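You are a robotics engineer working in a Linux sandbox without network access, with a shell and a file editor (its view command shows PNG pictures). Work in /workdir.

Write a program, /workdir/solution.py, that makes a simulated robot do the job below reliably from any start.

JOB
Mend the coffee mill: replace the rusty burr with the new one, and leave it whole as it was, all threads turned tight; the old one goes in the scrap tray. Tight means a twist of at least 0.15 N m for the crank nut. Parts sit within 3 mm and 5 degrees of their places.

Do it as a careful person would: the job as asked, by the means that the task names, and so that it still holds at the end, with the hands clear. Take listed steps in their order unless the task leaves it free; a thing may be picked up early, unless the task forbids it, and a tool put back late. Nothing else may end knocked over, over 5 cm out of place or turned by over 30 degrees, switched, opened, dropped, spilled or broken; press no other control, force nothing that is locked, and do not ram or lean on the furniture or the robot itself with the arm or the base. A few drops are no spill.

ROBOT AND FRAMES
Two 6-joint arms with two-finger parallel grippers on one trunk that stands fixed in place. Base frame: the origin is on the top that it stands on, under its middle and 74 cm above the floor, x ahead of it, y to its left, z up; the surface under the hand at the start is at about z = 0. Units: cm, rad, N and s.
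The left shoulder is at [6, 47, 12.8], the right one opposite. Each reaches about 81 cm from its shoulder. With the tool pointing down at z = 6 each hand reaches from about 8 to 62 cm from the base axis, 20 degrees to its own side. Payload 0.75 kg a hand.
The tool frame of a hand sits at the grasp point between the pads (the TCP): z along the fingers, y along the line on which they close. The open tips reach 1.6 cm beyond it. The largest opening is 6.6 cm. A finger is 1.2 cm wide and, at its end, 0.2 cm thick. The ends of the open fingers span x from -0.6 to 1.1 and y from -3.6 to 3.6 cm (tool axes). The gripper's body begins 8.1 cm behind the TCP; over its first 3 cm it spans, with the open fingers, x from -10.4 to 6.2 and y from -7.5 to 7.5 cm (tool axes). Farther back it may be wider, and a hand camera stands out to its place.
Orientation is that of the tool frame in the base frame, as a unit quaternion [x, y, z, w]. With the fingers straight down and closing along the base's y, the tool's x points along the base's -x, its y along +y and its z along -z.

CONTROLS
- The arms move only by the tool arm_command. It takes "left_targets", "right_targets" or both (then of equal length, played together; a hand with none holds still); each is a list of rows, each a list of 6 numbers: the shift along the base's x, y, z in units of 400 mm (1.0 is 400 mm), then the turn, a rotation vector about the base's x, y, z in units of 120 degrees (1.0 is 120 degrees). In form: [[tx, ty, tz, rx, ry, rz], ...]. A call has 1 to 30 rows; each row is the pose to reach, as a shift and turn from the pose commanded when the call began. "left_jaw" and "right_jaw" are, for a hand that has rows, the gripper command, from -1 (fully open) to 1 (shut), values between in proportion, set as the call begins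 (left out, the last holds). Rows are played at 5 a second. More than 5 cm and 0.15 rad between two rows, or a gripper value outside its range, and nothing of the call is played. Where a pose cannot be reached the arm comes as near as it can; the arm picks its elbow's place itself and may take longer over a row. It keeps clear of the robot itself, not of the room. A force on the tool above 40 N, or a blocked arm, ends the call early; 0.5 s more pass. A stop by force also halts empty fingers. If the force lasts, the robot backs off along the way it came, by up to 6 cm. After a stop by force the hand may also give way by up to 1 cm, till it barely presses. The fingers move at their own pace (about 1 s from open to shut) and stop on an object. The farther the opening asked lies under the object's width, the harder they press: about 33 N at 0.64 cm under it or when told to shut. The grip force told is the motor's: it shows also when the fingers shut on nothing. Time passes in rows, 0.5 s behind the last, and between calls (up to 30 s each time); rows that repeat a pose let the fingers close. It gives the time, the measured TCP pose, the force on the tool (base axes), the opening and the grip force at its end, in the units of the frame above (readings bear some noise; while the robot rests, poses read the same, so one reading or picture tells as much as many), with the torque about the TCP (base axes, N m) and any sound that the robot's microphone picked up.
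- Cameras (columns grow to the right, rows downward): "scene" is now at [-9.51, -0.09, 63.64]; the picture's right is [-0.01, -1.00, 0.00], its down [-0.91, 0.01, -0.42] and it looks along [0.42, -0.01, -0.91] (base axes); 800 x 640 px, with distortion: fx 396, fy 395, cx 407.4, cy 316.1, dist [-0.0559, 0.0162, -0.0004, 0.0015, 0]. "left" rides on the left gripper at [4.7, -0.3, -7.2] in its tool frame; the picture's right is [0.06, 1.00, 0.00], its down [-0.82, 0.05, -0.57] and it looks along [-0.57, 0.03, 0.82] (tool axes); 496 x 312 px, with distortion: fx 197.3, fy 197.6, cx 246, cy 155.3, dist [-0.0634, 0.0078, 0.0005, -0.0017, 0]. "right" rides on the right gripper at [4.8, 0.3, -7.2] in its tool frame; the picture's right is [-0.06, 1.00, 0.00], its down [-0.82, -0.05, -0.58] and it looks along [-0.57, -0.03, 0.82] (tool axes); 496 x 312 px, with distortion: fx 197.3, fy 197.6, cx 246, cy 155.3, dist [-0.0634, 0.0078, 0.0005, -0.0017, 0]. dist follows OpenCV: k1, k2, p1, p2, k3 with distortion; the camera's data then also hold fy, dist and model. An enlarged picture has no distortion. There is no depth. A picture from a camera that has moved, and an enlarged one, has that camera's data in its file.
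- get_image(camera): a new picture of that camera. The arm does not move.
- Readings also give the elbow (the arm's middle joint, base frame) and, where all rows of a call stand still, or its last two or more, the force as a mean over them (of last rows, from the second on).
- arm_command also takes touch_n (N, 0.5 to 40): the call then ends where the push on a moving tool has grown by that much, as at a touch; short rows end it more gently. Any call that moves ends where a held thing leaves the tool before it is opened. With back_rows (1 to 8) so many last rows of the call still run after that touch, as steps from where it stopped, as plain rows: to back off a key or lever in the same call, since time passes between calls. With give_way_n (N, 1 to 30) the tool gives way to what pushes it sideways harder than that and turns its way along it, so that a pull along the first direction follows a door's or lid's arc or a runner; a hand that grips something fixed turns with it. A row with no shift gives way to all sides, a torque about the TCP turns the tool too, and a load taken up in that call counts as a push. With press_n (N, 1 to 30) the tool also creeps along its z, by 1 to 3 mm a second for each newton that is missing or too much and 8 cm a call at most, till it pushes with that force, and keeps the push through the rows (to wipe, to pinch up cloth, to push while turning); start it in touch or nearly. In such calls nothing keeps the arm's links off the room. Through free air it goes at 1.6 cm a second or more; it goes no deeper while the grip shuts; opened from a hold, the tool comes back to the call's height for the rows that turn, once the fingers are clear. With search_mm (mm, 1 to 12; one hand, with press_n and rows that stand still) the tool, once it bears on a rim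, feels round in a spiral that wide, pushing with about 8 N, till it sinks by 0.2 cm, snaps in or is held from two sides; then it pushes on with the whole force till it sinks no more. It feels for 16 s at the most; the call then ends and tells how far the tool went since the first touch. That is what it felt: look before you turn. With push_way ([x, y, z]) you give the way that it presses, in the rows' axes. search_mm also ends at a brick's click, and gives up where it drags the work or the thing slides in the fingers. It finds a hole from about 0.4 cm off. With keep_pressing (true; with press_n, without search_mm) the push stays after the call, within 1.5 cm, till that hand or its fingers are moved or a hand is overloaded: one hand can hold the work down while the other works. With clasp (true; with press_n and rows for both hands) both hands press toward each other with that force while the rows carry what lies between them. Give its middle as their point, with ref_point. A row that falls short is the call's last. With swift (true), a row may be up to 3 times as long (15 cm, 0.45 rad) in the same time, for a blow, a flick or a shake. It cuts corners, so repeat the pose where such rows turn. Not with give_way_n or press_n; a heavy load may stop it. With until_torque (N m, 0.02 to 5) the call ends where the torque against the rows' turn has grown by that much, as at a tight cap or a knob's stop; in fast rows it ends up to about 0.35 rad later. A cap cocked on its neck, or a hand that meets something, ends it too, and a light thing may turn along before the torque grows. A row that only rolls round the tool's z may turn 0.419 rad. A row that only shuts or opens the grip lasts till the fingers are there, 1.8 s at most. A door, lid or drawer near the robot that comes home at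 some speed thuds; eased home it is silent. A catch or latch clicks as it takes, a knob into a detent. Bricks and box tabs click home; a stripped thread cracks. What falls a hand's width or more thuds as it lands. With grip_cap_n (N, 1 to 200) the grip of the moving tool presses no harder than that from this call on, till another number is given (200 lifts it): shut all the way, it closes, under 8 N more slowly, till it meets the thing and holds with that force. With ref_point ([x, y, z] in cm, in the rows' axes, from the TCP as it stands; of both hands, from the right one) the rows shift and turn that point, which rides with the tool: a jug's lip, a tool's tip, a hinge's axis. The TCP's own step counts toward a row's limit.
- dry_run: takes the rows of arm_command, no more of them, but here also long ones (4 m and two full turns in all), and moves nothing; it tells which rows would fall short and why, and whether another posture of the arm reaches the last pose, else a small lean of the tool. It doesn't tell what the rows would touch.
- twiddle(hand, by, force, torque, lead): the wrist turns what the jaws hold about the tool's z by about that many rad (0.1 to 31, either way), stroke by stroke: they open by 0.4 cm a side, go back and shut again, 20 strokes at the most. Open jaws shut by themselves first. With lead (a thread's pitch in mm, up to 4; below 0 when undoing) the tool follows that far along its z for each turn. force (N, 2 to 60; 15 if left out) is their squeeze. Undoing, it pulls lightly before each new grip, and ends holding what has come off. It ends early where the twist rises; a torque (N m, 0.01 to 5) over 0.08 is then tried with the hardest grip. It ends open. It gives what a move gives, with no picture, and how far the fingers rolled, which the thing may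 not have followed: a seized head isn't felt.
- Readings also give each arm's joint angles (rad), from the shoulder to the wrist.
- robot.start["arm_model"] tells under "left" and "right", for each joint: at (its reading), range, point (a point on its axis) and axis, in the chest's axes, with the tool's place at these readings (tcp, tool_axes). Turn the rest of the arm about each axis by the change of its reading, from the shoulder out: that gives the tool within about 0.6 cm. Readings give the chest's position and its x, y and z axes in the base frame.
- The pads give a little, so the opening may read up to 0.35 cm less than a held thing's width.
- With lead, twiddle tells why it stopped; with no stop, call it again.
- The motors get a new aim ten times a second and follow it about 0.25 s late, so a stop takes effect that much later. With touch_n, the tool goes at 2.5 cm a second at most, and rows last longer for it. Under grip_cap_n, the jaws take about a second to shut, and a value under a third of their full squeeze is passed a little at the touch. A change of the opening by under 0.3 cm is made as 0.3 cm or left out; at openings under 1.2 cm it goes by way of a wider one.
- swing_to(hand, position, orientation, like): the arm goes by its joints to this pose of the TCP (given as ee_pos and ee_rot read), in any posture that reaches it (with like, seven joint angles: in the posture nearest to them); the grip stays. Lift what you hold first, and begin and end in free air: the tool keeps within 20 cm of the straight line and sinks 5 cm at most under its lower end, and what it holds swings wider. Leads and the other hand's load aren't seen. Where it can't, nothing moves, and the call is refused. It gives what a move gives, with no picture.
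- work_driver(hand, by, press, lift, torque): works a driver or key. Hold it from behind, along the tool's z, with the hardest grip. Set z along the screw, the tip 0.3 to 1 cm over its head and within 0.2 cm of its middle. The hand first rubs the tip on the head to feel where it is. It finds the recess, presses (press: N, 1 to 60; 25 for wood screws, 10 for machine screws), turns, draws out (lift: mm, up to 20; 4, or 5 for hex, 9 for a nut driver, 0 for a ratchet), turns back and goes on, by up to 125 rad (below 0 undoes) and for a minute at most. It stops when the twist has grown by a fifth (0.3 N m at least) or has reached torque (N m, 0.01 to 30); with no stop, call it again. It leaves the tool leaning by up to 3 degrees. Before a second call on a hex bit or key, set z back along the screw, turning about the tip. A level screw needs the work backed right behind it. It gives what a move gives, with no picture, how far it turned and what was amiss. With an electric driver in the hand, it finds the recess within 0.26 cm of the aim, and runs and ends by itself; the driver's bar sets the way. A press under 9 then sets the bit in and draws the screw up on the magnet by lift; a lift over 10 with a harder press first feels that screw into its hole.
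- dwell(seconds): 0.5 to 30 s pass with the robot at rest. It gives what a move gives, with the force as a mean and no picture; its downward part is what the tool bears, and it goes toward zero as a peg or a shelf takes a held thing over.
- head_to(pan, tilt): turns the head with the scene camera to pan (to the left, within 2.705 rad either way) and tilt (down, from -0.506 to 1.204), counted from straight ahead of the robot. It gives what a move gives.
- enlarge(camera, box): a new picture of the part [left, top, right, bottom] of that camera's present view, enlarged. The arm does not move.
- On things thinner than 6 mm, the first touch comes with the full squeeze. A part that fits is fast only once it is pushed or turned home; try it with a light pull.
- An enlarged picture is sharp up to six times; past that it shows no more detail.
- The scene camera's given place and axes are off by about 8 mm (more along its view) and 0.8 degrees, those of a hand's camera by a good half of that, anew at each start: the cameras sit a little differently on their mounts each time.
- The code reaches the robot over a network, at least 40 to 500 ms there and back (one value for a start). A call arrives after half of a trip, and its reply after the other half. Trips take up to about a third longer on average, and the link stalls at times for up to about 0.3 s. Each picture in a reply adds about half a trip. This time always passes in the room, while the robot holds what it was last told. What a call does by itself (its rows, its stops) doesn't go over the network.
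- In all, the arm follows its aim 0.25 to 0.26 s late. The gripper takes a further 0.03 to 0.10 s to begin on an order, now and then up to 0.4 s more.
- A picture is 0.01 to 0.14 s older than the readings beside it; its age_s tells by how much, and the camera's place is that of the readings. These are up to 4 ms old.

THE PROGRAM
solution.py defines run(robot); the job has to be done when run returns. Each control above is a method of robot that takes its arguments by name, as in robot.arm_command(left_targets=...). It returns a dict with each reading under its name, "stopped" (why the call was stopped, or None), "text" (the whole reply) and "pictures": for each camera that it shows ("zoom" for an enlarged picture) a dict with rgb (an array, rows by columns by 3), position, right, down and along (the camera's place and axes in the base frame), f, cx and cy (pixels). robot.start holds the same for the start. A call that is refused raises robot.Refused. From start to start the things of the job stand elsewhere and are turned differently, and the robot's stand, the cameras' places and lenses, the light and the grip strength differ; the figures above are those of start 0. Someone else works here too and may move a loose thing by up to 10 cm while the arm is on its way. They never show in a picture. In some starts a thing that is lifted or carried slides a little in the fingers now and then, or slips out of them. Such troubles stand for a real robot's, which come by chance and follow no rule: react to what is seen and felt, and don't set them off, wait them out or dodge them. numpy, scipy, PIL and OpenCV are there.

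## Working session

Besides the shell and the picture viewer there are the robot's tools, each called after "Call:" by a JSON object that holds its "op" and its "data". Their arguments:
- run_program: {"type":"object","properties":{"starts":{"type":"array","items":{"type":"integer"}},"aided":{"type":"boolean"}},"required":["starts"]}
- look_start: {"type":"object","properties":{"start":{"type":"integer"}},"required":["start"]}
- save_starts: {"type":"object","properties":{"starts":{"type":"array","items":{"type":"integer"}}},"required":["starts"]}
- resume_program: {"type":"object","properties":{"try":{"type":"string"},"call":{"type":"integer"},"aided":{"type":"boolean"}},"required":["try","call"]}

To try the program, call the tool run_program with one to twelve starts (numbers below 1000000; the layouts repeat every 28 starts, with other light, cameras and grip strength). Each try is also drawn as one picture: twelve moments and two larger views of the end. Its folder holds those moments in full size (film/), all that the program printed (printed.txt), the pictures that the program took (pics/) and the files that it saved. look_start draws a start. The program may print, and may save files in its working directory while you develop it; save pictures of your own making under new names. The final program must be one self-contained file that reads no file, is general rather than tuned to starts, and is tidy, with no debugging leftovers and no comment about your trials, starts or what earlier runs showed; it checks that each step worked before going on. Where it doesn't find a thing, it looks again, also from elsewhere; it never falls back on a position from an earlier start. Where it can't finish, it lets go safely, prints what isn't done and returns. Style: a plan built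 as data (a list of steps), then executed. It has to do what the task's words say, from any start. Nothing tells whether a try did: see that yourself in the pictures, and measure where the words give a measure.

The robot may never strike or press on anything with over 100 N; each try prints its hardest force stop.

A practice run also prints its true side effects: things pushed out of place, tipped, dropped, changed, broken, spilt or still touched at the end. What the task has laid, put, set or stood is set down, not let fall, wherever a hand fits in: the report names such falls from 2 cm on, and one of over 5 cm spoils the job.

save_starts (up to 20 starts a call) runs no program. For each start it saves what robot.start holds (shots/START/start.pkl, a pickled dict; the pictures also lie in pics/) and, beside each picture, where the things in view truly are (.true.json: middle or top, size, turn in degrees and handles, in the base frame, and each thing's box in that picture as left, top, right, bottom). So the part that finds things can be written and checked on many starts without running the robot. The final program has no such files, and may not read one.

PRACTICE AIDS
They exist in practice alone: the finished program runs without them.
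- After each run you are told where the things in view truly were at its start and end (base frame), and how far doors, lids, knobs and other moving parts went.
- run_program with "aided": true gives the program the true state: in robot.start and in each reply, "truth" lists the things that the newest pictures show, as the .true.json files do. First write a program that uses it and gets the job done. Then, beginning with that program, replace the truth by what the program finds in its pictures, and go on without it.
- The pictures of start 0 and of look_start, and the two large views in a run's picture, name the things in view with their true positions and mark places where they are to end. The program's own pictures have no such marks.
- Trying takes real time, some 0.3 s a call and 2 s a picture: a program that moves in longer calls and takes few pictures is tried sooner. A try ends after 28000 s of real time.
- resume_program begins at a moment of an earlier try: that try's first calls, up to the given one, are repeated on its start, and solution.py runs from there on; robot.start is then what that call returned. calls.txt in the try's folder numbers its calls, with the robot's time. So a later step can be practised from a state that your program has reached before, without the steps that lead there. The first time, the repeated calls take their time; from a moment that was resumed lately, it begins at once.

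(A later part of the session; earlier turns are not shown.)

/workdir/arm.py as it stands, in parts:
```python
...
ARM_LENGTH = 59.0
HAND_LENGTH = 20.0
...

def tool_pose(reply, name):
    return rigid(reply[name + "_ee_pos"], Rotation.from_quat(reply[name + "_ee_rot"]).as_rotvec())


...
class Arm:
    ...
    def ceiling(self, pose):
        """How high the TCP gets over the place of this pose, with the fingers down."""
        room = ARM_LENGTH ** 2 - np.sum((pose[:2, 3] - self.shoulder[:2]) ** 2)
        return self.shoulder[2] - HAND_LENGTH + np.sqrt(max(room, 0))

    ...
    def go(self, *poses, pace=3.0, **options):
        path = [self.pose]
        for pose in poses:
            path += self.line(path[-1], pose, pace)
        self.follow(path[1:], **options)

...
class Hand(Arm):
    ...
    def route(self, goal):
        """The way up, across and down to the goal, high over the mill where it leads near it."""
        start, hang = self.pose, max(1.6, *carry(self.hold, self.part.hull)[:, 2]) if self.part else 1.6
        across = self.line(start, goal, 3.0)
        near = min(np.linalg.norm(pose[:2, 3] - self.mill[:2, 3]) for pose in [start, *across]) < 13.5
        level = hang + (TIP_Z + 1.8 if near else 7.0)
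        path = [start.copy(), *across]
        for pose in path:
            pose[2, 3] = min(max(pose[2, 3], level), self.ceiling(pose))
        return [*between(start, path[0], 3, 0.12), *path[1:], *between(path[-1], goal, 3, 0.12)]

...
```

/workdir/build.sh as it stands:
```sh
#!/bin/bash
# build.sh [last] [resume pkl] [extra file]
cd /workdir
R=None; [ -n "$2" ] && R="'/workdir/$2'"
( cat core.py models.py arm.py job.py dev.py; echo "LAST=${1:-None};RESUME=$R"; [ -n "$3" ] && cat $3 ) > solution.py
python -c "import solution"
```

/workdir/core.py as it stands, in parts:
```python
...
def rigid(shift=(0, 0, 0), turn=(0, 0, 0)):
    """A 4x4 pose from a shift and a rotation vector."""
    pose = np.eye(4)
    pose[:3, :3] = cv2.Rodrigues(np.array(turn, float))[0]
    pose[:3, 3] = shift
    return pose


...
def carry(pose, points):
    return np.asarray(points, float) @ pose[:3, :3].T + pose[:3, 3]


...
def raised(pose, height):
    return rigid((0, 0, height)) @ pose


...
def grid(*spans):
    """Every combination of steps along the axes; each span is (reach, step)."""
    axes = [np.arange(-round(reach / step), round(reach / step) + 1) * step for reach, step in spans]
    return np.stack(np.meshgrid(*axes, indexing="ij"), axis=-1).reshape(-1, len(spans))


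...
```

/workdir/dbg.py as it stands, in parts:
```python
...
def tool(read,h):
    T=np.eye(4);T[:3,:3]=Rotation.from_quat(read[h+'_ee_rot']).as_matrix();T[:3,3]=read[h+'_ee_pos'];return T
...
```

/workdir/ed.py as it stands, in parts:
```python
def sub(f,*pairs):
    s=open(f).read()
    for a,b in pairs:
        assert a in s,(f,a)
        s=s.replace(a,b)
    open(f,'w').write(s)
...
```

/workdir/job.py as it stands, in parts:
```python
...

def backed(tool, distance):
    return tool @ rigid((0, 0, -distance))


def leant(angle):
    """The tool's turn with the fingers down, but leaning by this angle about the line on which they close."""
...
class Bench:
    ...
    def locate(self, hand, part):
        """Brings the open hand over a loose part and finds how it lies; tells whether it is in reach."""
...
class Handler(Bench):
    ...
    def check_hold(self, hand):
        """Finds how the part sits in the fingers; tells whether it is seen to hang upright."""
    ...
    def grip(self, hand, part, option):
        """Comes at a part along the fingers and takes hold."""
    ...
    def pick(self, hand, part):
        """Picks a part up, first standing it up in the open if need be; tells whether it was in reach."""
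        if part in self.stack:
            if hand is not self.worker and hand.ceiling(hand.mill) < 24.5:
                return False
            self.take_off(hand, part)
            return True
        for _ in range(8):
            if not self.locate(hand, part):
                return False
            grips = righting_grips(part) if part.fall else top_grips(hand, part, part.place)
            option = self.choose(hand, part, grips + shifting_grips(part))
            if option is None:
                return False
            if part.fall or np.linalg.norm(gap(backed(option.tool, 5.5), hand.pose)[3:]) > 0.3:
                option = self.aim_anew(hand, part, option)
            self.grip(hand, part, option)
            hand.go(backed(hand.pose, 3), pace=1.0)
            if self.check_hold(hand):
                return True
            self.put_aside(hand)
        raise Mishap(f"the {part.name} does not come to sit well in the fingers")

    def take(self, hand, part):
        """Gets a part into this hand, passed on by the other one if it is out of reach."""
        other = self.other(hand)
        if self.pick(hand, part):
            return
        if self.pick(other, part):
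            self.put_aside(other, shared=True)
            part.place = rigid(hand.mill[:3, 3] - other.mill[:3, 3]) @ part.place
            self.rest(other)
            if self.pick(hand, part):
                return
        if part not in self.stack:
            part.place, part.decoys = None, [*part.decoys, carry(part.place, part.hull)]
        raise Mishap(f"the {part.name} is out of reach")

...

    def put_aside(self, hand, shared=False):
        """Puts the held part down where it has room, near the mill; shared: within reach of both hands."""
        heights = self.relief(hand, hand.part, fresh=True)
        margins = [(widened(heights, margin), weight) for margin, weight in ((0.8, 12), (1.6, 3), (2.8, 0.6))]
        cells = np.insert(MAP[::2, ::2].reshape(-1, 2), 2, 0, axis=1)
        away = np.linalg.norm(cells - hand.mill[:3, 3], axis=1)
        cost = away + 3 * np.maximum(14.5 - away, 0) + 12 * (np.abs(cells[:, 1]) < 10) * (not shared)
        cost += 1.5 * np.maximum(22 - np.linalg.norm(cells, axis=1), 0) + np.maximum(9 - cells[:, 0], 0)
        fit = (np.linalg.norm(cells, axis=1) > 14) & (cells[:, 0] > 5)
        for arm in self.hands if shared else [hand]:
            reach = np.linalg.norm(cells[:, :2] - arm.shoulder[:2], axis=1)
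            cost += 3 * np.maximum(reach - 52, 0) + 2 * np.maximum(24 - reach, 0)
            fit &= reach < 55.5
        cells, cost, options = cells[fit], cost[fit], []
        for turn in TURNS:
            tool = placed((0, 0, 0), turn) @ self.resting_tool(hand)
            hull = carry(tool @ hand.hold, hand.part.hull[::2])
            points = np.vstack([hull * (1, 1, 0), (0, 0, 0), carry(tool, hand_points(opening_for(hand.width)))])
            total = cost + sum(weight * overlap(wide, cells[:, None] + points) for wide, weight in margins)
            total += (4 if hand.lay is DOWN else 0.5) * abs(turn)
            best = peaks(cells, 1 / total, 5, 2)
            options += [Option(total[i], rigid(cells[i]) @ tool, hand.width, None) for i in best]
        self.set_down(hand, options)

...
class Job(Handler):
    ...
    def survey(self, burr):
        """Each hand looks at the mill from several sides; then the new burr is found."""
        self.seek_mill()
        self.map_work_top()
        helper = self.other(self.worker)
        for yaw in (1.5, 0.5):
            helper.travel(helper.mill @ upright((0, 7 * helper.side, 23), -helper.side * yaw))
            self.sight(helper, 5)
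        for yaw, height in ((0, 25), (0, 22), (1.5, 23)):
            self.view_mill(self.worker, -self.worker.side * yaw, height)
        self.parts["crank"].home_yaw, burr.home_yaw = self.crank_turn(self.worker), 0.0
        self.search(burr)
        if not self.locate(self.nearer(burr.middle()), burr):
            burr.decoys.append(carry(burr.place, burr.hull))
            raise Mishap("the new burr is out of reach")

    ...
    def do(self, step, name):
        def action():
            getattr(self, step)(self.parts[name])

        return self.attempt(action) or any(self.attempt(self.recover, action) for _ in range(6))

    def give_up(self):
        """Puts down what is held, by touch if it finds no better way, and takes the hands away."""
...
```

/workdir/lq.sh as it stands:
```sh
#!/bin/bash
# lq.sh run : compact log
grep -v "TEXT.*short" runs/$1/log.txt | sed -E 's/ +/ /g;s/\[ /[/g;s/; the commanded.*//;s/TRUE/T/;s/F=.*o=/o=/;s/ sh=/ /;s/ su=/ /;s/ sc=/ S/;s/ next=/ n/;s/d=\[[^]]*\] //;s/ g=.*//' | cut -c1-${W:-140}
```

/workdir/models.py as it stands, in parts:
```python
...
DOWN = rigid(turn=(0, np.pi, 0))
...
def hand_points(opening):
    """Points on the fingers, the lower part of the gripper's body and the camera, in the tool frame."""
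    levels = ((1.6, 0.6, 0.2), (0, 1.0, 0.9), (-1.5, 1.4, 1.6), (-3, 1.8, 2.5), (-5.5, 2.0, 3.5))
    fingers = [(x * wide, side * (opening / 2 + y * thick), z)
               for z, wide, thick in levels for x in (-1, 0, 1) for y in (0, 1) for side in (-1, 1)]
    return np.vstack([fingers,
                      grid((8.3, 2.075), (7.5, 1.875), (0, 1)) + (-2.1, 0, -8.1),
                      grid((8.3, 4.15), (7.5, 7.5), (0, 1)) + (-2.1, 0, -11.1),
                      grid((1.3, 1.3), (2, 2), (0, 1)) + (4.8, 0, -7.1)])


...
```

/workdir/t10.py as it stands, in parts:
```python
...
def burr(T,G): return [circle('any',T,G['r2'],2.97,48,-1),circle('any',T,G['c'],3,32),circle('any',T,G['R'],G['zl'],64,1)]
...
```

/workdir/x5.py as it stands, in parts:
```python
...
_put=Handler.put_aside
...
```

View /workdir/runs/049_start61/film.png

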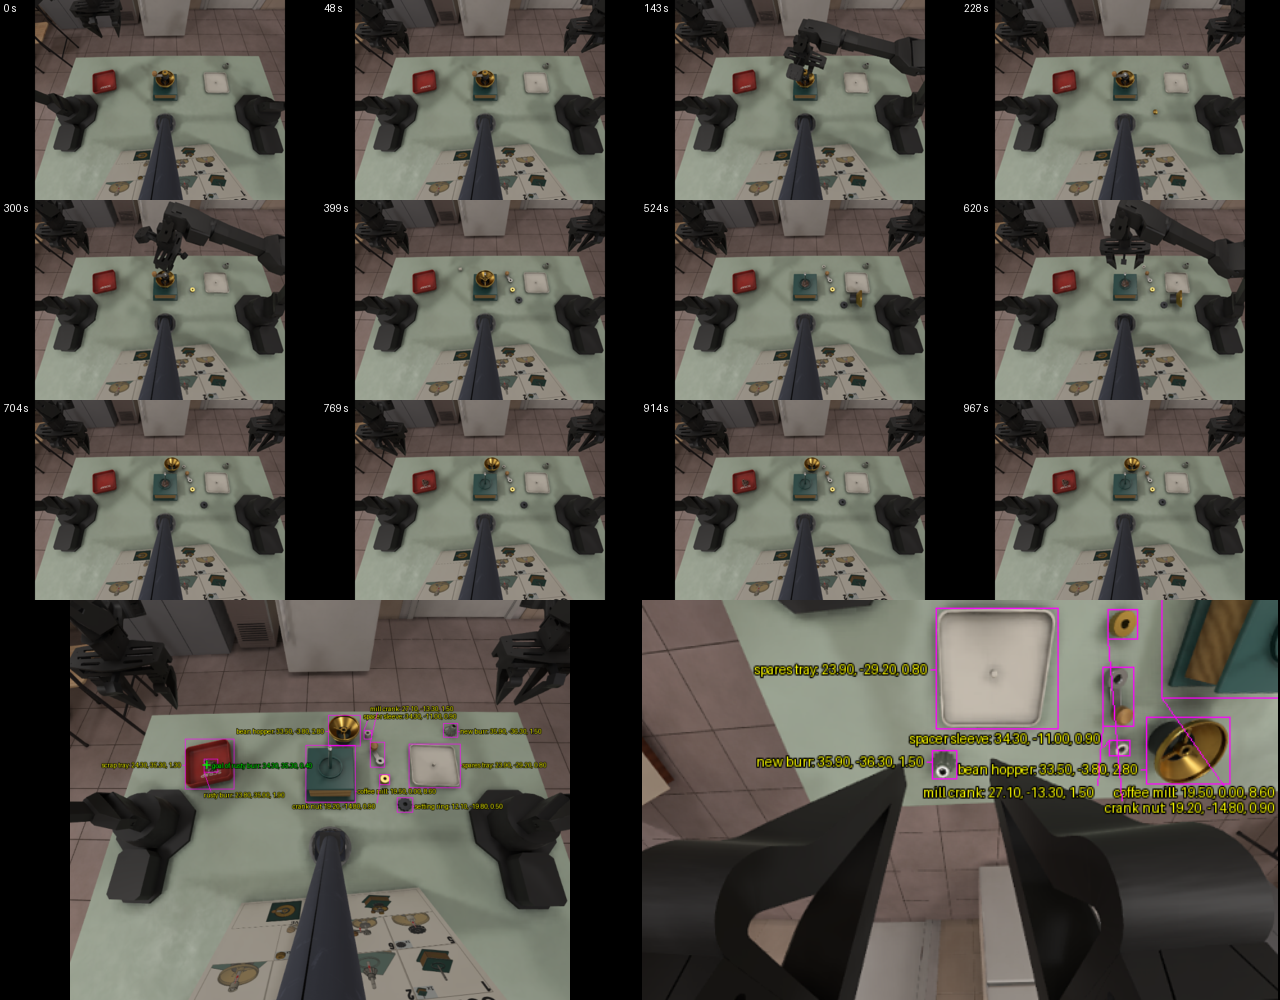

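```bash
cd /workdir && grep -n "class Part" -A42 models.py && grep -n "ceiling" *.py | grep -v "^good\|^cand\|^solution\|^sol.py\|^job_roll\|^t[0-9]" ; cat ed.py; cat x5.py x8.py; ./lq.sh 049_start60 | grep STEP; ./lq.sh 049_start59 | sed -n '60,92p'; ./lq.sh 049_start61 | grep STEP
```

```text
154:class Part:
155-    """A piece of the mill, with its frame at the foot of its bore.
156-
157-    outline, colour: how it looks when it stands. proof: the share of its outline that tells it from
158-    the part below it. seat: the height of its foot on the mill. height, width: of its hub.
159-    grip: the TCP's height over its foot in a grip.
160-    period: the turn after which it looks the same, if it is not round. profile: its (z, radius) corners.
161-    falls: the other ways it can lie, each with its turns about x and y in degrees, and the point
162-    (y, z) and the width at which it is then gripped.
163-    """
164-
165-    def __init__(self, name, outline, colour, proof, seat, height, width, grip, period, profile, falls):
166-        self.name, self.outline, self.colour, self.proof, self.falls = name, outline, colour, proof, falls
167-        self.seat, self.height, self.width, self.grip, self.period = seat, height, width, grip, period
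168-        self.crank = name == "crank"
169-        self.bodies = [(0, profile)] + [(KNOB_REACH, KNOB)] * self.crank
170-        self.hull = np.vstack([solid(y, corners) for y, corners in self.bodies])
171-        self.place = self.fall = self.home_yaw = None
172-        self.tumbled, self.decoys = False, []
173-
174-    def middle(self):
175-        """The point under its middle, on the work top or on the mill's plate."""
176-        x, y, z = carry(self.place, self.hull.mean(axis=0))
177-        return np.array([x, y, PLATE_Z * (z > PLATE_Z)])
178-
179-    def pieces(self):
180-        """The convex pieces of its shape."""
181-        pieces = [solid(y, pair) for y, corners in self.bodies for pair in zip(corners, corners[1:])]
182-        return pieces + [[(x, y, z) for x, z in CRANK_ARM for y in (0, 5)]] * self.crank
183-
184-    def contains(self, points):
185-        """Which of these points, given in its own frame, lie inside it."""
186-        x, y, z = np.moveaxis(points, -1, 0)
187-        inside = self.crank & (np.abs(x) < 0.59) & (np.abs(y - 2.6) < 2.6) & (np.abs(z - 0.43) < 0.2)
188-        for middle, corners in self.bodies:
189-            inside |= np.hypot(x, y - middle) < np.interp(z, *np.transpose(corners), 0, 0) - 0.03
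190-        return inside
191-
192-    def shape_outline(self, pose):
193-        """The edges of its shape that the camera sees, however it lies."""
194-        curves = [circle("any", pose, 0.5, z, 14) for z in (0, self.bodies[0][1][-1][0]) if z <= self.height]
195-        curves += [line("any", pose, (x, 1.2, z), (x, 5, z), 10) for x, z in CRANK_ARM if self.crank]
196-        for y, corners in self.bodies:
arm.py:77:    def ceiling(self, pose):
arm.py:260:            pose[2, 3] = min(max(pose[2, 3], level), self.ceiling(pose))
job.py:381:            hand.go(raised(hand.pose, np.clip(hand.ceiling(hand.pose) - hand.pose[2, 3] - 1, 0, 8)))
job.py:471:            if hand is not self.worker and hand.ceiling(hand.mill) < 24.5:
x2.py:13:        goal[2,3]=min(goal[2,3],hand.ceiling(goal[:3,3]))
x2.py:31:            if hand.ceiling(c)>12:
def sub(f,*pairs):
    s=open(f).read()
    for a,b in pairs:
        assert a in s,(f,a)
        s=s.replace(a,b)
    open(f,'w').write(s)
def cut(f,a,b,new):
    s=open(f).read();i=s.index(a);j=s.index(b,i+1) if b else len(s);open(f,'w').write(s[:i]+new+s[j:])

_do=Job.do
def do(s,step,name):
    if not getattr(D,'fresh',0):
        D.fresh=1
        for h in s.hands: h.note(s.robot.r.start);h.part=None
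        p=s.parts[name];p.place=p.fall=None;p.tumbled=True
        if p in s.stack: s.stack.remove(p)
        s.recover()
    return _do(s,step,name)
Job.do=do
_put=Handler.put_aside
def put_aside(s,hand,shared=False):
    D.puts=getattr(D,'puts',0)+1
    if D.puts>3: raise RuntimeError('enough')
    _put(s,hand,shared)
Handler.put_aside=put_aside
_search=Bench.search
def search(s,part):
    D.searches=getattr(D,'searches',0)+1
    if D.searches>3: raise RuntimeError('enough')
    _search(s,part)
Bench.search=search

import json
def _png(b):
    p=json.load(open(b+'.json'));p['rgb']=cv2.imread(b+'.png')[...,::-1].copy();return p
def run(robot):
    spy=Spy(robot);D.step='init';now=robot.start
    st=pickle.load(open('/workdir/shots/133/start.pkl','rb'))
    keep=Arm.sync;Arm.sync=lambda s:None;spy.start=st
    job=Job(spy);Arm.sync=keep;D.job=job
    try:
        for h in job.hands: h.note(now);h.sync()
        P=job.parts;job.stack=[P[n] for n in ('new burr','hopper','sleeve')];job.rise=THREAD
        job.seek_mill()
        sc=job.scene;job.scene=lambda:Shot(_png('/workdir/runs/046_start133/pics/007_scene'));job.map_work_top();del job.scene
        for yaw,height in ((0,25),(0,22),(1.5,23)): job.view_mill(job.worker,-job.worker.side*yaw,height,opening=6.6)
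        off=job.worker.mill[:3,3]-(19.5,5,0)
        for n in ('crank','ring','new burr','hopper'): P[n].home_yaw=0.0
        P['crank'].place=placed(off+(22.7,21.3,0),np.radians(159-90));P['nut'].place=placed(off+(33.3,10.3,0))
        P['rusty burr'].place=placed(off+(28.6,34.1,.4));P['ring'].tumbled=True
        D.step='install ring';log('STEP ring',job.do('install','ring'))
    except Exception: log(traceback.format_exc())
STEP 0 survey new burr call=2 t=2 pics=0
STEP 1 unscrew nut call=25 t=43 pics=11
STEP 2 park nut call=86 t=165 pics=22
STEP 3 park crank call=151 t=256 pics=37
STEP 4 park ring call=168 t=282 pics=42
STEP 5 park sleeve call=240 t=389 pics=58
STEP 6 park hopper call=317 t=504 pics=75
STEP 7 scrap rusty burr call=334 t=530 pics=80
STEP 8 install new burr call=354 t=564 pics=86
 p23 mill l 0.87 104 at=[19.03 4.74 -0.01] -0.1 T [19.5, 5.0, 8.6] y90 t0 z0.0
 p23 see nut 0.87 78 [19.09 4.71 16.56] [-0.3 -0.1 -0.1] T [19.5, 5.0, 17.5] y177 t0 z16.6
 at l c91 t=195 p=[19.22 4.73 18.53] err=[0.04 -0.01 0.02 -0.06 -0.18 -0.2 ] o=4.19
 shut l c92 t=196 p=[19.16 4.71 18.53] yaw=-0 o=2.5
 p24 held nut 0.59 47 [0.01 0.01 2. ] [1.7 0.2 180. ] T [19.5, 5.1, 19.8] y177 t0 z19.0
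 p25 mill l 0.86 66 at=[18.97 4.74 -0.01] 0.1 T [19.5, 5.0, 8.6] y90 t0 z0.0
 choose left [31.67 11.99 2. ] [0.01 1.74] 15.42 15.42 15.42
 p27 held nut 0.70 55 [-0.01 0.01 2.02] [1.3 -0.1 180. ] T [32.0, 12.3, 3.4] y176 t2 z2.5
 down l c101 t=209 p=[31.71 11.94 1.99] err=[0.07 -0.06 -0.04 -0.15 -0.03 0.08] o=2.5
 p28 l loose nut r2 0.69 S1.14 up [31.54 11.92 0.03] y-0 T [32.0, 12.3, 0.9] y177 t0 z0.0
STEP 3 park crank call=104 t=212 pics=28
 p29 mill l 0.75 111 at=[19.01 4.78 0.02] 0.1 T [19.5, 5.0, 8.6] y90 t0 z0.0
 p29 see crank 0.64 101 [19.02 4.77 14.61] [-0.8 0.5 -0.1] T [19.5, 7.3, 15.9] y90 t5 z14.1
 at l c109 t=224 p=[19.01 4.61 16.32] err=[-0.06 -0.02 -0.02 -0.06 0.06 0.18] o=4.1
 shut l c110 t=226 p=[19.05 4.62 16.33] yaw=-67 o=2.16
 p30 held crank 0.62 85 [-0.01 -0.03 2.04] [0.8 0.6 113. ] T [19.5, 7.3, 20.5] y90 t4 z18.7
 choose left [28.04 18.01 2.04] [0. 0.96] 16.3 16.3 16.3
 TEXT 116 heard: thud
DROPPED crank [26.24 15.33 21. ]
 MISHAP test drop
 scene mill [18.52 5.51 0. ] 0.22
 new [(26.0, 15.0, 0.0342), (27.0, 21.0, 0.0135)]
 p34 s loose crank r5 0.63 S0.95 n0.57 up [26.64 14.49 0.1 ] y8 T [26.6, 16.9, 1.5] y99 t3 z-0.2
 choose left [26.68 14.64 3.85] [75.09 0. ] 2 2.0 2.0
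 p35 l loose crank r6 0.54 S0.83 n0.80 up [26.54 14.19 0.45] y8 T [26.6, 16.9, 1.5] y99 t3 z-0.2
 choose left [26.1 18.94 3.42] [45. 0.] 6.09 6.09 6.09
 p36 l loose crank r5 0.67 S0.99 n0.66 up [26.59 14.36 -0.05] y7 T [26.6, 16.9, 1.5] y99 t3 z-0.2
 anew [0.12 0.2 -0.53]
 at l c134 t=288 p=[26.22 19.12 2.78] err=[-0. -0.02 -0.11 0.19 -0.01 0.05] o=3.81
 shut l c135 t=290 p=[26.19 19.08 2.74] yaw=45 o=2.1
 choose left [21.62 20.41 2.84] [0. 0.39] 14.52 14.52 14.52
 down l c141 t=300 p=[21.69 20.48 2.77] err=[0.07 0.07 -0.07 -0.1 -0.14 -0.16] o=2.08
 choose left [18.61 17. 3.83] [-104.57 22.92] 3.6 3.6 3.6
STEP 0 survey new burr call=2 t=2 pics=0
STEP 1 unscrew nut call=27 t=53 pics=12
STEP 2 park nut call=96 t=198 pics=24
STEP 3 park crank call=156 t=295 pics=40
STEP 4 park ring call=174 t=324 pics=45
STEP 5 park sleeve call=196 t=364 pics=50
STEP 6 park hopper call=274 t=492 pics=69
STEP 7 scrap rusty burr call=359 t=698 pics=102
STEP 8 install new burr call=404 t=769 pics=114
```

```bash
cd /workdir && cp job.py old2/job_049.py && cp arm.py old2/arm_049.py && cp models.py old2/models_049.py && python - <<'E'
from ed import *
sub('models.py',
('''    """Points on the fingers, the lower part of the gripper's body and the camera, in the tool frame."""''',
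 '''    """Points on the fingers, the gripper's body, the wrist and the camera, in the tool frame."""'''),
('''                      grid((1.3, 1.3), (2, 2), (0, 1)) + (4.8, 0, -7.1)])''',
 '''                      grid((4, 2), (4, 4), (3, 3)) + (0, 0, -19),
                      grid((1.3, 1.3), (2, 2), (0, 1)) + (4.8, 0, -7.1)])'''),
('''        self.tumbled, self.decoys = False, []

''','''        self.tumbled, self.decoys, self.misses = False, [], 0

    def dismiss(self):
        """Has the next search pass over what was taken for the part."""
        self.decoys.append(carry(self.place, self.hull))
        self.place, self.misses = None, 0

'''))
sub('arm.py',
('''def tool_pose(reply, name):''','''def backed(tool, distance):
    return tool @ rigid((0, 0, -distance))


def tool_pose(reply, name):'''),
('''    def ceiling(self, pose):
        """How high the TCP gets over the place of this pose, with the fingers down."""
        room = ARM_LENGTH ** 2 - np.sum((pose[:2, 3] - self.shoulder[:2]) ** 2)
        return self.shoulder[2] - HAND_LENGTH + np.sqrt(max(room, 0))
''','''    def ceiling(self, tool):
        """The greatest height to which this tool pose can be raised."""
        wrist = backed(tool, HAND_LENGTH)[:3, 3] - self.shoulder
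        return tool[2, 3] - wrist[2] + np.sqrt(max(ARM_LENGTH ** 2 - wrist[:2] @ wrist[:2], 0))
'''),
('''        path = [start.copy(), *across]
        for pose in path:
            pose[2, 3] = min(max(pose[2, 3], level), self.ceiling(pose))
''','''        path, lowest = [start.copy(), *across], min(start[2, 3], goal[2, 3])
        for pose in path:
            pose[2, 3] = min(max(pose[2, 3], level), max(self.ceiling(pose), lowest))
'''))
sub('job.py',
('''def backed(tool, distance):
    return tool @ rigid((0, 0, -distance))


''',''),
('hand.ceiling(hand.mill) < 24.5','hand.ceiling(hand.mill @ DOWN) < 24.5'),
('''        for _ in range(8):
            if not self.locate(hand, part):
                return False
''','''        if part.misses > 1:
            part.dismiss()
        for count in range(8):
            if not self.locate(hand, part):
                return False
'''),
('''            self.grip(hand, part, option)
            hand.go(backed(hand.pose, 3), pace=1.0)
            if self.check_hold(hand):
                return True
            self.put_aside(hand)
''','''            part.misses += 1
            self.grip(hand, part, option)
            part.misses = 0
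            hand.go(backed(hand.pose, 3), pace=1.0)
            if self.check_hold(hand):
                return True
            self.put_aside(hand, farther=2 * count)
'''),
('''            part.place, part.decoys = None, [*part.decoys, carry(part.place, part.hull)]
''','''            part.dismiss()
'''),
('''            burr.decoys.append(carry(burr.place, burr.hull))
''','''            burr.dismiss()
'''),
('def put_aside(self, hand, shared=False):','def put_aside(self, hand, shared=False, farther=0):'),
('3 * np.maximum(14.5 - away, 0)','3 * np.maximum(14.5 + farther - away, 0)'),
('for _ in range(6))\n\n    def give_up','for _ in range(8))\n\n    def give_up'),
)
sub('x5.py',('def put_aside(s,hand,shared=False):','def put_aside(s,hand,**k):'),('_put(s,hand,shared)','_put(s,hand,**k)'),('D.puts>3','D.puts>6'),('D.searches>3','D.searches>5'))
open('x5.py','a').write('Part.misses=0\n')
E
grep -n "def grid" -A6 core.py; grep -n "def overlap" -A8 core.py models.py; grep -n "heard" runs/049_start60/log.txt runs/049_start61/log.txt runs/049_start59/log.txt; sed -n '368,380p' runs/049_start60/calls.txt | cut -c1-150;  sed -n '413,420p' runs/049_start61/calls.txt | cut -c1-150; sed -n '114,121p' runs/049_start59/calls.txt | cut -c1-150
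```

```text
297:def grid(*spans):
298-    """Every combination of steps along the axes; each span is (reach, step)."""
299-    axes = [np.arange(-round(reach / step), round(reach / step) + 1) * step for reach, step in spans]
300-    return np.stack(np.meshgrid(*axes, indexing="ij"), axis=-1).reshape(-1, len(spans))
301-
302-
303-def shift_scores(shot, curves, shifts, width=1.5):
models.py:430:def overlap(heights, points):
models.py-431-    """How deep the points reach into what stands on the map."""
models.py-432-    heights = heights[cells_of(points)]
models.py-433-    return np.sqrt(np.sum(np.clip(heights - points[..., 2], 0, 1) * (heights > 0), axis=-1))
models.py-434-
models.py-435-
models.py-436-def mill_in_scene(shot, hopper):
models.py-437-    """The mill's place from its teal plate and, if that is on it, its brass hopper; or None."""
models.py-438-    def outline(mill):
runs/049_start60/log.txt:67:   TEXT 101 heard: thud
runs/049_start60/log.txt:122:   TEXT 192 heard: thud
runs/049_start60/log.txt:155:   TEXT 252 heard: thud
runs/049_start61/log.txt:72:   TEXT 109 heard: thud
runs/049_start61/log.txt:126:   TEXT 209 heard: thud, thud
runs/049_start61/log.txt:169:   TEXT 286 heard: thud
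runs/049_start61/log.txt:223:   TEXT 373 heard: thud
runs/049_start61/log.txt:248:   TEXT 415 heard: thud
runs/049_start59/log.txt:77:   TEXT 116 heard: thud
368 581.1 s dry_run
369 583.9 s arm_command
370 585.1 s arm_command
371 586.4 s arm_command
372 587.2 s swing_to
373 588.4 s arm_command
374 589.1 s swing_to
375 590.7 s arm_command
376 594.3 s arm_command
377 594.4 s get_image
378 595.1 s get_image
379 595.3 s enlarge
380 598.2 s dry_run
413 780.5 s enlarge
414 782.7 s arm_command
415 784.0 s arm_command
416 785.4 s arm_command
417 786.3 s swing_to
418 787.6 s arm_command
419 788.5 s swing_to
420 789.9 s arm_command
114 230.3 s dry_run
115 232.9 s arm_command
116 234.3 s arm_command
117 235.9 s arm_command
118 236.9 s swing_to
119 238.4 s arm_command
120 239.4 s swing_to
121 240.8 s arm_command
```

```bash
cd /workdir && ./build.sh 9 runs/049_start60/s8.pkl x5.py
```

```text
(no output)
```

Call:
{"op": "resume_program", "data": {"try": "049_start60", "call": 371, "aided": true}}

```text
start 60: the program ran to its end; ended at 665 s after 61 calls; force stops 0; side effects: none; picture: runs/050_start60/film.png
truly, at the start (base frame, cm): coffee mill middle [14.5, 5.0, 8.6], turned 90.0 degrees; new burr middle [21.5, -34.6, 1.9], turned -39.0 degrees; bean hopper middle [14.5, 5.0, 10.1], turned 90.0 degrees; setting ring middle [14.5, 5.0, 14.0], turned 90.0 degrees; mill crank middle [14.5, 7.2, 16.0], turned 90.0 degrees; crank nut middle [14.5, 5.0, 16.7], turned 90.0 degrees; rusty burr middle [14.5, 5.0, 8.8], turned 90.0 degrees; scrap tray top [29.6, 33.6, 0.4], turned 81.0 degrees; scrap tray middle [29.6, 33.6, 1.3], turned 81.0 degrees; spares tray middle [19.8, -30.1, 0.8], turned 83.0 degrees
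truly, at the end (base frame, cm): coffee mill middle [14.5, 5.0, 8.6], turned 90.0 degrees; new burr middle [14.4, 5.0, 8.8], turned 0.0 degrees; bean hopper middle [32.7, 17.5, 2.8], turned 90.0 degrees; spacer sleeve middle [9.5, 19.4, 0.9], turned -23.0 degrees; setting ring middle [24.8, 18.5, 0.5], turned 30.0 degrees; mill crank middle [15.6, 20.8, 1.5], turned 157.0 degrees; crank nut middle [27.7, 11.3, 0.9], turned -158.0 degrees; rusty burr middle [29.8, 33.5, 1.9], turned 95.0 degrees; scrap tray top [29.6, 33.6, 0.4], turned 81.0 degrees; spares tray middle [19.8, -30.2, 0.8], turned 83.0 degrees; coffee mill leaflet middle [-20.7, -3.1, 13.3], turned 81.0 degrees; scrap tray middle [29.6, 33.6, 1.3], turned 81.0 degrees
```

```bash
cd /workdir && ./lq.sh 050_start60 | head -50; ./build.sh 9 runs/049_start61/s8.pkl x5.py
```

```text
STEP 8 install new burr call=354 t=0 pics=86
 scene mill [14.78 5.36 0. ] 0.32
 new [(26.0, -12.0, 0.1056)]
 p89 s loose new burr r6 0.80 S0.93 n0.48 up [25.54 -11.88 -0.55] y8 T [25.5, -11.9, 1.5] y-23 t0 z0.0
 choose left [25.31 -11.78 5.73] [-22.34 22.92] 3.79 3.79 0.07
 p90 l loose new burr r4 0.85 S0.98 n0.40 up [25.86 -11.37 -0.34] y8 T [25.5, -11.9, 1.5] y-23 t0 z0.0
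 choose left [25.63 -11.27 3.39] [-22.23 22.92] 3.79 3.79 0.07
 at l c379 t=608 p=[25.55 -11.31 3.06] err=[-0.08 -0.04 -0.33 0.39 0.06 0.06] o=3.41
 shut l c380 t=609 p=[25.41 -11.41 3.33] yaw=-22 o=1.71
 choose left [20.84 23.95 3.39] [-0.04 23.59] 21.91 21.91 21.91
 down l c386 t=620 p=[20.92 23.83 3.42] err=[0.08 -0.12 0.02 -0.47 -0.12 -0.07] o=1.71
 choose left [21.35 24. 5.75] [-0.07 0. ] 0.0 0.0 0.0
 p92 l loose new burr r4 0.82 S0.92 n0.46 up [21.73 23.69 -0.27] y4 T [22.0, 23.2, 1.5] y4 t0 z0.0
 choose left [21.88 23.7 3.48] [4.19 0. ] 0.04 0.04 0.04
 at l c396 t=634 p=[21.92 23.6 3.45] err=[0.04 -0.09 -0.03 -0.27 -0.2 -0.05] o=3.38
 shut l c397 t=635 p=[21.93 23.61 3.45] yaw=4 o=1.71
 p93 held new burr 0.71 110 [0.2 0.04 3.54] [-0.7 -0.5 179.5] T [21.9, 23.3, 4.2] y4 t0 z2.7
 p94 held new burr 0.80 123 [0.2 0.03 3.57] [-1. -0.2 179.5] T [16.4, 5.0, 21.0] y0 t0 z19.5
 p95 mill l 0.95 124 at=[14.27 5.32 0.01] 0.7 T [14.5, 5.0, 8.6] y90 t0 z0.0
 p96 held new burr 0.79 122 [0.2 0.03 3.57] [-0.9 -0.2 179.5] T [14.4, 5.0, 19.6] y0 t1 z18.1
 over l c409 t=653 p=[14.42 5.29 21.45] err=[0.01 -0.02 0.02 -0.23 0. -0.08] o=1.71
 p97 held new burr 0.80 123 [0.2 0.03 3.57] [-0.9 -0.2 179.5] T [14.4, 5.0, 18.0] y0 t1 z16.5
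 in l c411 t=656 p=[14.42 5.31 19.87] err=[0.01 0.01 -0.06 -0.11 -0.01 -0.16] o=1.71
 foot [0.01 0. 16.28] [-0.01 0.11]
 seat l c412 t=661 p=[14.53 5.37 10.64] err=[0.12 0.06 -0.21 -0.02 -0.01 0.01] o=1.71
 p98 mill l 0.91 137 at=[14.27 5.31 0.01] 0.7 T [14.5, 5.0, 8.6] y90 t0 z0.0
 p98 see new burr 0.61 113 [14.28 5.3 7.07] [-0. -0.2 -0.3] T [14.4, 5.0, 8.8] y0 t0 z7.3
 sits -0.2 -0.96
END call=415 t=665 pics=98 [0.01 0.07 0.04 -2.23 2.02 -0.5 ] [-0.02 -0.09 -0.32 1.69 -0.79 -1.49]
```

Call:
{"op": "resume_program", "data": {"try": "049_start61", "call": 416, "aided": true}}

```text
start 61: the program ran to its end; ended at 944 s after 82 calls; force stops 1, the hardest at 52 N; side effects: burr new was dropped, not set down; burr worn was dropped, not set down; burr hopper was dropped, not set down; burr nut was dropped, not set down; picture: runs/051_start61/film.png
truly, at the start (base frame, cm): coffee mill middle [19.5, 0.0, 8.6], turned 90.0 degrees; new burr middle [35.2, -36.5, 1.5], turned 168.0 degrees; bean hopper middle [19.5, 0.0, 10.1], turned 90.0 degrees; setting ring middle [19.5, 0.0, 14.0], turned 90.0 degrees; mill crank middle [19.5, 2.2, 16.0], turned 90.0 degrees; crank nut middle [19.5, 0.0, 16.7], turned 90.0 degrees; rusty burr middle [19.5, 0.0, 8.8], turned 90.0 degrees; scrap tray top [24.3, 35.3, 0.4], turned 104.0 degrees; scrap tray middle [24.3, 35.3, 1.3], turned 104.0 degrees; spares tray middle [24.0, -28.7, 0.8], turned 89.0 degrees
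truly, at the end (base frame, cm): coffee mill middle [19.5, 0.0, 8.6], turned 90.0 degrees; new burr middle [19.5, 0.1, 8.8], turned 150.0 degrees; bean hopper middle [33.5, -3.8, 2.8], turned -24.0 degrees; spacer sleeve middle [34.3, -11.0, 0.9], turned 68.0 degrees; setting ring middle [10.8, -20.3, 0.5], turned 86.0 degrees; mill crank middle [27.1, -13.3, 1.5], turned 19.0 degrees; crank nut middle [19.2, -14.8, 0.9], turned 97.0 degrees; rusty burr middle [23.8, 35.0, 1.9], turned 90.0 degrees; scrap tray top [24.3, 35.3, 0.4], turned 104.0 degrees; scrap tray middle [24.3, 35.3, 1.3], turned 104.0 degrees; spares tray middle [23.9, -29.2, 0.8], turned 88.0 degrees; coffee mill leaflet middle [-20.4, -1.0, 13.3], turned 95.0 degrees
mishap: the fingers missed the new burr
mishap: stopped in row 3 (right hand): the force on the tool passed its limit at 52 N (the readings are from after the stop); the commanded pose is now the measured one
```

```bash
cd /workdir && ./lq.sh 051_start61 | head -70; ls runs | tail -5
```

```text
STEP 8 install new burr call=404 t=0 pics=114
 scene mill [19.71 -1.07 0. ] 0.23
 new [(9.0, -20.0, 0.0462), (39.0, -38.0, 0.015), (21.0, -23.0, 0.0102), (24.0, -30.0, 0.0099), (25.0, -37.0, 0.0062)]
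 p117 s loose new burr r6 0.35 S0.75 n0.53 (180, 0) [9.58 -19.95 2.99] y-0 T [35.9, -36.3, 1.5] y144 t0 z0.0
 p118 s loose new burr r6 0.60 S0.75 n0.59 up [36.25 -36.93 0.45] y-5 T [35.9, -36.3, 1.5] y144 t0 z0.0
 p119 s loose new burr r6 0.39 S0.48 n0.46 (180, 0) [18.69 -23.9 3.02] y0 T [35.9, -36.3, 1.5] y144 t0 z0.0
 choose right [9.72 -19.95 5.75] [0. 0.] 0.0 0.0 0.0
 p120 r loose new burr r4 0.56 S0.59 n0.40 (180, 0) [9.56 -19.96 3.26] y0 T [35.9, -36.3, 1.5] y144 t0 z0.0
 choose right [10.27 -19.8 3.49] [13.18 34.38] 0.02 0.02 0.02
 p121 r loose new burr r2 0.51 S0.57 n0.50 (180, 0) [10.73 -19.77 3.06] y0 T [35.9, -36.3, 1.5] y144 t0 z0.0
 anew [1.17 0.19 -0. ]
 at r c424 t=819 p=[11.48 -19.54 3.5 ] err=[0.04 0.07 0.01 0.09 -0.13 0.28] o=5.3
 shut r c425 t=821 p=[11.44 -19.54 3.51] yaw=13 o=0.0
 MISHAP the fingers missed the new burr
 scene mill [19.71 -1.06 0. ] 0.2
 choose right [10.88 -19.78 5.75] [0. 0.] 0.0 0.0 0.0
 p123 r loose new burr r4 0.39 S0.60 n0.59 (112, 0) [11.81 -19.82 1.78] y-102 T [35.9, -36.3, 1.5] y144 t0 z0.0
 choose right [9.09 -19.24 1.66] [167.88 10.31] 2.39 2.39 2.39
 p124 r loose new burr r2 0.27 S0.43 n0.23 (112, 0) [9.83 -18.79 2.07] y42 T [35.9, -36.3, 1.5] y144 t0 z0.0
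 MISHAP stopped in row 3 (right hand): the force on the tool passed its limit at 52 N (the readings are from after the stop)
 scene mill [19.7 -1.07 0. ] 0.22
 new [(39.0, -38.0, 0.0153), (24.0, -30.0, 0.0099), (21.0, -23.0, 0.0087), (44.0, 51.0, 0.0063), (25.0, -37.0, 0.0063)]
 p127 s loose new burr r6 0.57 S0.72 n0.57 up [36.44 -37.02 0.29] y-5 T [35.9, -36.3, 1.5] y144 t0 z0.0
 p128 s loose new burr r6 0.43 S0.45 n0.45 (112, 0) [19.47 -24.91 1.98] y-92 T [35.9, -36.3, 1.5] y144 t0 z0.0
 p129 s loose new burr r6 0.40 S0.49 n0.48 (180, 0) [18.69 -23.91 3.01] y0 T [35.9, -36.3, 1.5] y144 t0 z0.0
 p130 s loose new burr r15 0.73 S0.88 n0.32 up [36.4 -36.99 0.32] y-5 T [35.9, -36.3, 1.5] y144 t0 z0.0
 p131 s loose new burr r15 0.45 S0.51 n0.41 (112, 0) [19.54 -24.21 1.94] y-90 T [35.9, -36.3, 1.5] y144 t0 z0.0
 p132 s loose new burr r15 0.54 S0.51 n0.27 (112, 0) [47.43 22.67 1.9 ] y-0 T [35.9, -36.3, 1.5] y144 t0 z0.0
 p133 s loose new burr r15 0.34 S0.33 n0.30 up [19.65 32.59 -0.01] y15 T [35.9, -36.3, 1.5] y144 t0 z0.0
 p134 s loose new burr r15 0.31 S0.46 n0.37 (180, 0) [18.38 -33.53 3.02] y0 T [35.9, -36.3, 1.5] y144 t0 z0.0
 p135 s loose new burr r15 0.44 S0.55 n0.53 (180, 0) [18.3 -23.6 3.01] y-0 T [35.9, -36.3, 1.5] y144 t0 z0.0
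 p136 s loose new burr r15 0.35 S0.35 n0.33 (112, 0) [4.45 0.35 1.92] y-87 T [35.9, -36.3, 1.5] y144 t0 z0.0
 p137 s loose new burr r15 0.43 S0.49 n0.39 (180, 0) [21.24 34.64 3. ] y0 T [35.9, -36.3, 1.5] y144 t0 z0.0
 choose right [36.55 -37. 5.75] [-5.08 0. ] 0.04 0.04 0.04
 p138 r loose new burr r4 0.75 S0.85 n0.51 up [36.04 -35.63 -0.09] y-6 T [35.9, -36.3, 1.5] y144 t0 z0.0
 choose right [36.19 -35.65 3.66] [-6.46 0. ] 0.06 0.06 0.06
 at r c466 t=907 p=[36.1 -35.64 3.74] err=[-0.09 0.01 0.07 -0.07 -0.04 0.05] o=3.41
 shut r c467 t=909 p=[36.11 -35.61 3.75] yaw=-6 o=1.61
 p139 held new burr 0.69 106 [0.05 -0.01 3.64] [-0.7 -0. 170.1] T [35.9, -36.2, 4.3] y154 t1 z2.8
 p140 held new burr 0.78 119 [0.03 -0.02 3.67] [-0.6 0.1 170.4] T [21.6, -0.5, 21.0] y150 t1 z19.4
 p141 mill r 0.92 132 at=[19.05 0.55 0.01] 0.1 T [19.5, 0.0, 8.6] y90 t0 z0.0
 p142 held new burr 0.77 117 [0.05 -0.02 3.62] [-0.5 -0. 170.6] T [19.5, 0.0, 19.5] y150 t1 z17.9
 over r c480 t=932 p=[19.18 0.51 21.42] err=[0.1 -0.05 -0.04 0.13 -0.24 -0.05] o=1.61
 p143 held new burr 0.78 116 [0.06 -0.02 3.62] [-0.5 0. 170.6] T [19.5, -0.1, 18.2] y150 t1 z16.6
 in r c482 t=934 p=[19.21 0.43 20.12] err=[0.13 -0.12 0.16 0.14 0.09 0.37] o=1.61
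 foot [0.13 -0.12 16.5 ] [0.09 -0.14]
 seat r c483 t=940 p=[19.18 0.47 10.74] err=[0.1 -0.08 -0.16 -0.02 -0.05 0.15] o=1.61
 p144 mill r 0.83 140 at=[19.03 0.53 0.01] 0.1 T [19.5, 0.0, 8.6] y90 t0 z0.0
 p144 see new burr 0.64 120 [19.07 0.55 7.17] [-0.3 0.1 -0.1] T [19.5, 0.1, 8.8] y150 t0 z7.3
 sits -0.11 -0.16
END call=486 t=944 pics=144 [-0.2 0.25 -0.25 0.83 -1.6 -2.23] [-0.84 -0.34 0.04 4.14 -0.14 2.18]
049_start61
049_start62
049_start63
050_start60
051_start61
```

```bash
cd /workdir && ./build.sh 4 runs/049_start59/s3.pkl x5.py
```

```text
(no output)
```

Call:
{"op": "resume_program", "data": {"try": "049_start59", "call": 117, "aided": true}}

```text
start 59: the program ran to its end; ended at 360 s after 58 calls; force stops 0; side effects: none; picture: runs/052_start59/film.png
truly, at the start (base frame, cm): coffee mill middle [19.5, 5.0, 8.6], turned 90.0 degrees; new burr middle [36.1, -28.7, 1.5], turned 145.0 degrees; bean hopper middle [19.5, 5.0, 10.1], turned 90.0 degrees; setting ring middle [19.5, 5.0, 14.0], turned 90.0 degrees; mill crank middle [19.5, 7.2, 16.0], turned 90.0 degrees; crank nut middle [19.5, 5.0, 16.7], turned 90.0 degrees; rusty burr middle [19.5, 5.0, 8.8], turned 90.0 degrees; scrap tray top [23.4, 38.1, 0.4], turned 84.0 degrees; scrap tray middle [23.4, 38.1, 1.3], turned 84.0 degrees; spares tray middle [20.8, -26.8, 0.8], turned 74.0 degrees
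truly, at the end (base frame, cm): coffee mill middle [19.5, 5.0, 8.6], turned 90.0 degrees; new burr middle [36.1, -28.7, 1.5], turned 145.0 degrees; bean hopper middle [19.5, 5.0, 10.1], turned 90.0 degrees; setting ring middle [19.5, 5.0, 14.0], turned 90.0 degrees; mill crank middle [26.3, 19.1, 1.5], turned 157.0 degrees; crank nut middle [32.0, 12.3, 0.9], turned 177.0 degrees; rusty burr middle [19.5, 5.0, 8.8], turned 90.0 degrees; scrap tray top [23.4, 38.1, 0.4], turned 84.0 degrees; scrap tray middle [23.4, 38.1, 1.3], turned 84.0 degrees; spares tray middle [20.8, -26.8, 0.8], turned 74.0 degrees
```

```bash
cd /workdir && ./lq.sh 052_start59 | head -50; cat final.py
```

```text
STEP 3 park crank call=104 t=0 pics=28
 scene mill [18.52 5.51 0. ] 0.22
 new [(26.0, 15.0, 0.0345), (27.0, 21.0, 0.0131)]
 p31 s loose crank r5 0.63 S0.95 n0.58 up [26.57 14.45 0.12] y8 T [26.6, 16.9, 1.5] y99 t3 z-0.2
 choose left [26.61 14.59 3.85] [75.11 0. ] 2 2.0 2.0
 p32 l loose crank r6 0.52 S0.83 n0.78 up [26.56 14.32 0.02] y8 T [26.6, 16.9, 1.5] y99 t3 z-0.2
 choose left [25.95 19.18 2.96] [90. 0.] 6.09 6.09 6.09
 at l c119 t=277 p=[25.93 19.24 2.96] err=[-0.02 0.06 0. -0.03 -0.19 0.09] o=3.81
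 shut l c120 t=279 p=[25.93 19.21 2.99] yaw=90 o=2.08
 choose left [22.37 20.68 2.95] [45. 0.21] 15.02 15.02 15.02
 down l c126 t=289 p=[22.44 20.56 2.92] err=[0.07 -0.13 -0.03 -0.44 -0.24 -0.11] o=2.08
 choose left [19.4 17.01 3.83] [-104.86 22.92] 3.6 3.6 3.6
 p34 l loose crank r6 0.62 S0.87 n0.51 up [19.41 16.48 -0.14] y-38 T [21.2, 18.7, 1.5] y54 t3 z-0.2
 choose left [19.48 16.72 1.69] [-105.51 22.92] 3.6 3.6 3.6
 at l c135 t=312 p=[19.58 16.57 1.82] err=[0.1 -0.15 0.13 -0.47 -0. 0.29] o=4.0
 shut l c136 t=314 p=[19.45 16.62 1.82] yaw=-106 o=2.16
 choose left [19.87 20.54 1.96] [-0.17 24.03] 16.95 16.95 16.95
 down l c142 t=328 p=[19.8 20.37 1.8 ] err=[-0.08 -0.16 -0.16 -0.17 0.08 -0.07] o=2.16
 choose left [20.18 20.41 3.85] [-0.28 0. ] 0 0.0 0.0
 p36 l loose crank r6 0.72 S1.11 n0.70 up [19.72 20.34 0.14] y68 T [17.9, 21.4, 1.5] y158 t3 z-0.2
 choose left [19.87 20.34 1.99] [0.74 0. ] 0 0.0 0.0
 at l c150 t=344 p=[19.9 20.28 1.95] err=[0.04 -0.06 -0.04 0.02 -0.22 -0.01] o=3.97
 shut l c151 t=346 p=[19.92 20.29 1.95] yaw=1 o=2.18
 p37 held crank 0.63 86 [0.27 0.02 1.84] [-2.5 -1.4 113.2] T [17.9, 21.4, 4.5] y158 t3 z2.7
 choose left [28.2 18.02 1.85] [0.02 2.86] 16.35 16.35 16.35
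 p39 held crank 0.66 90 [0.27 0.04 1.82] [-2.6 -2. 113. ] T [26.4, 19.2, 3.8] y157 t5 z1.9
 down l c159 t=357 p=[28.19 17.95 1.93] err=[-0.02 -0.07 0.11 -0.14 -0.08 -0.19] o=2.18
 p40 l loose crank r4 0.69 S1.02 up [27.98 17.92 0.07] y66 T [26.3, 19.1, 1.5] y157 t3 z-0.2
END call=162 t=360 pics=40 [0.05 -0.26 0.23 1.89 -0.13 2.13] [1.03 0.18 0.3 -3.37 0.09 -2.39]
import re
s=''.join(open(f).read() for f in ('head.py','core.py','models.py','arm.py','job.py'))
s=re.sub(r'(?m)^ *dbg\(.*\n','',s)
assert 'dbg' not in s
open('solution.py','w').write(s)
```

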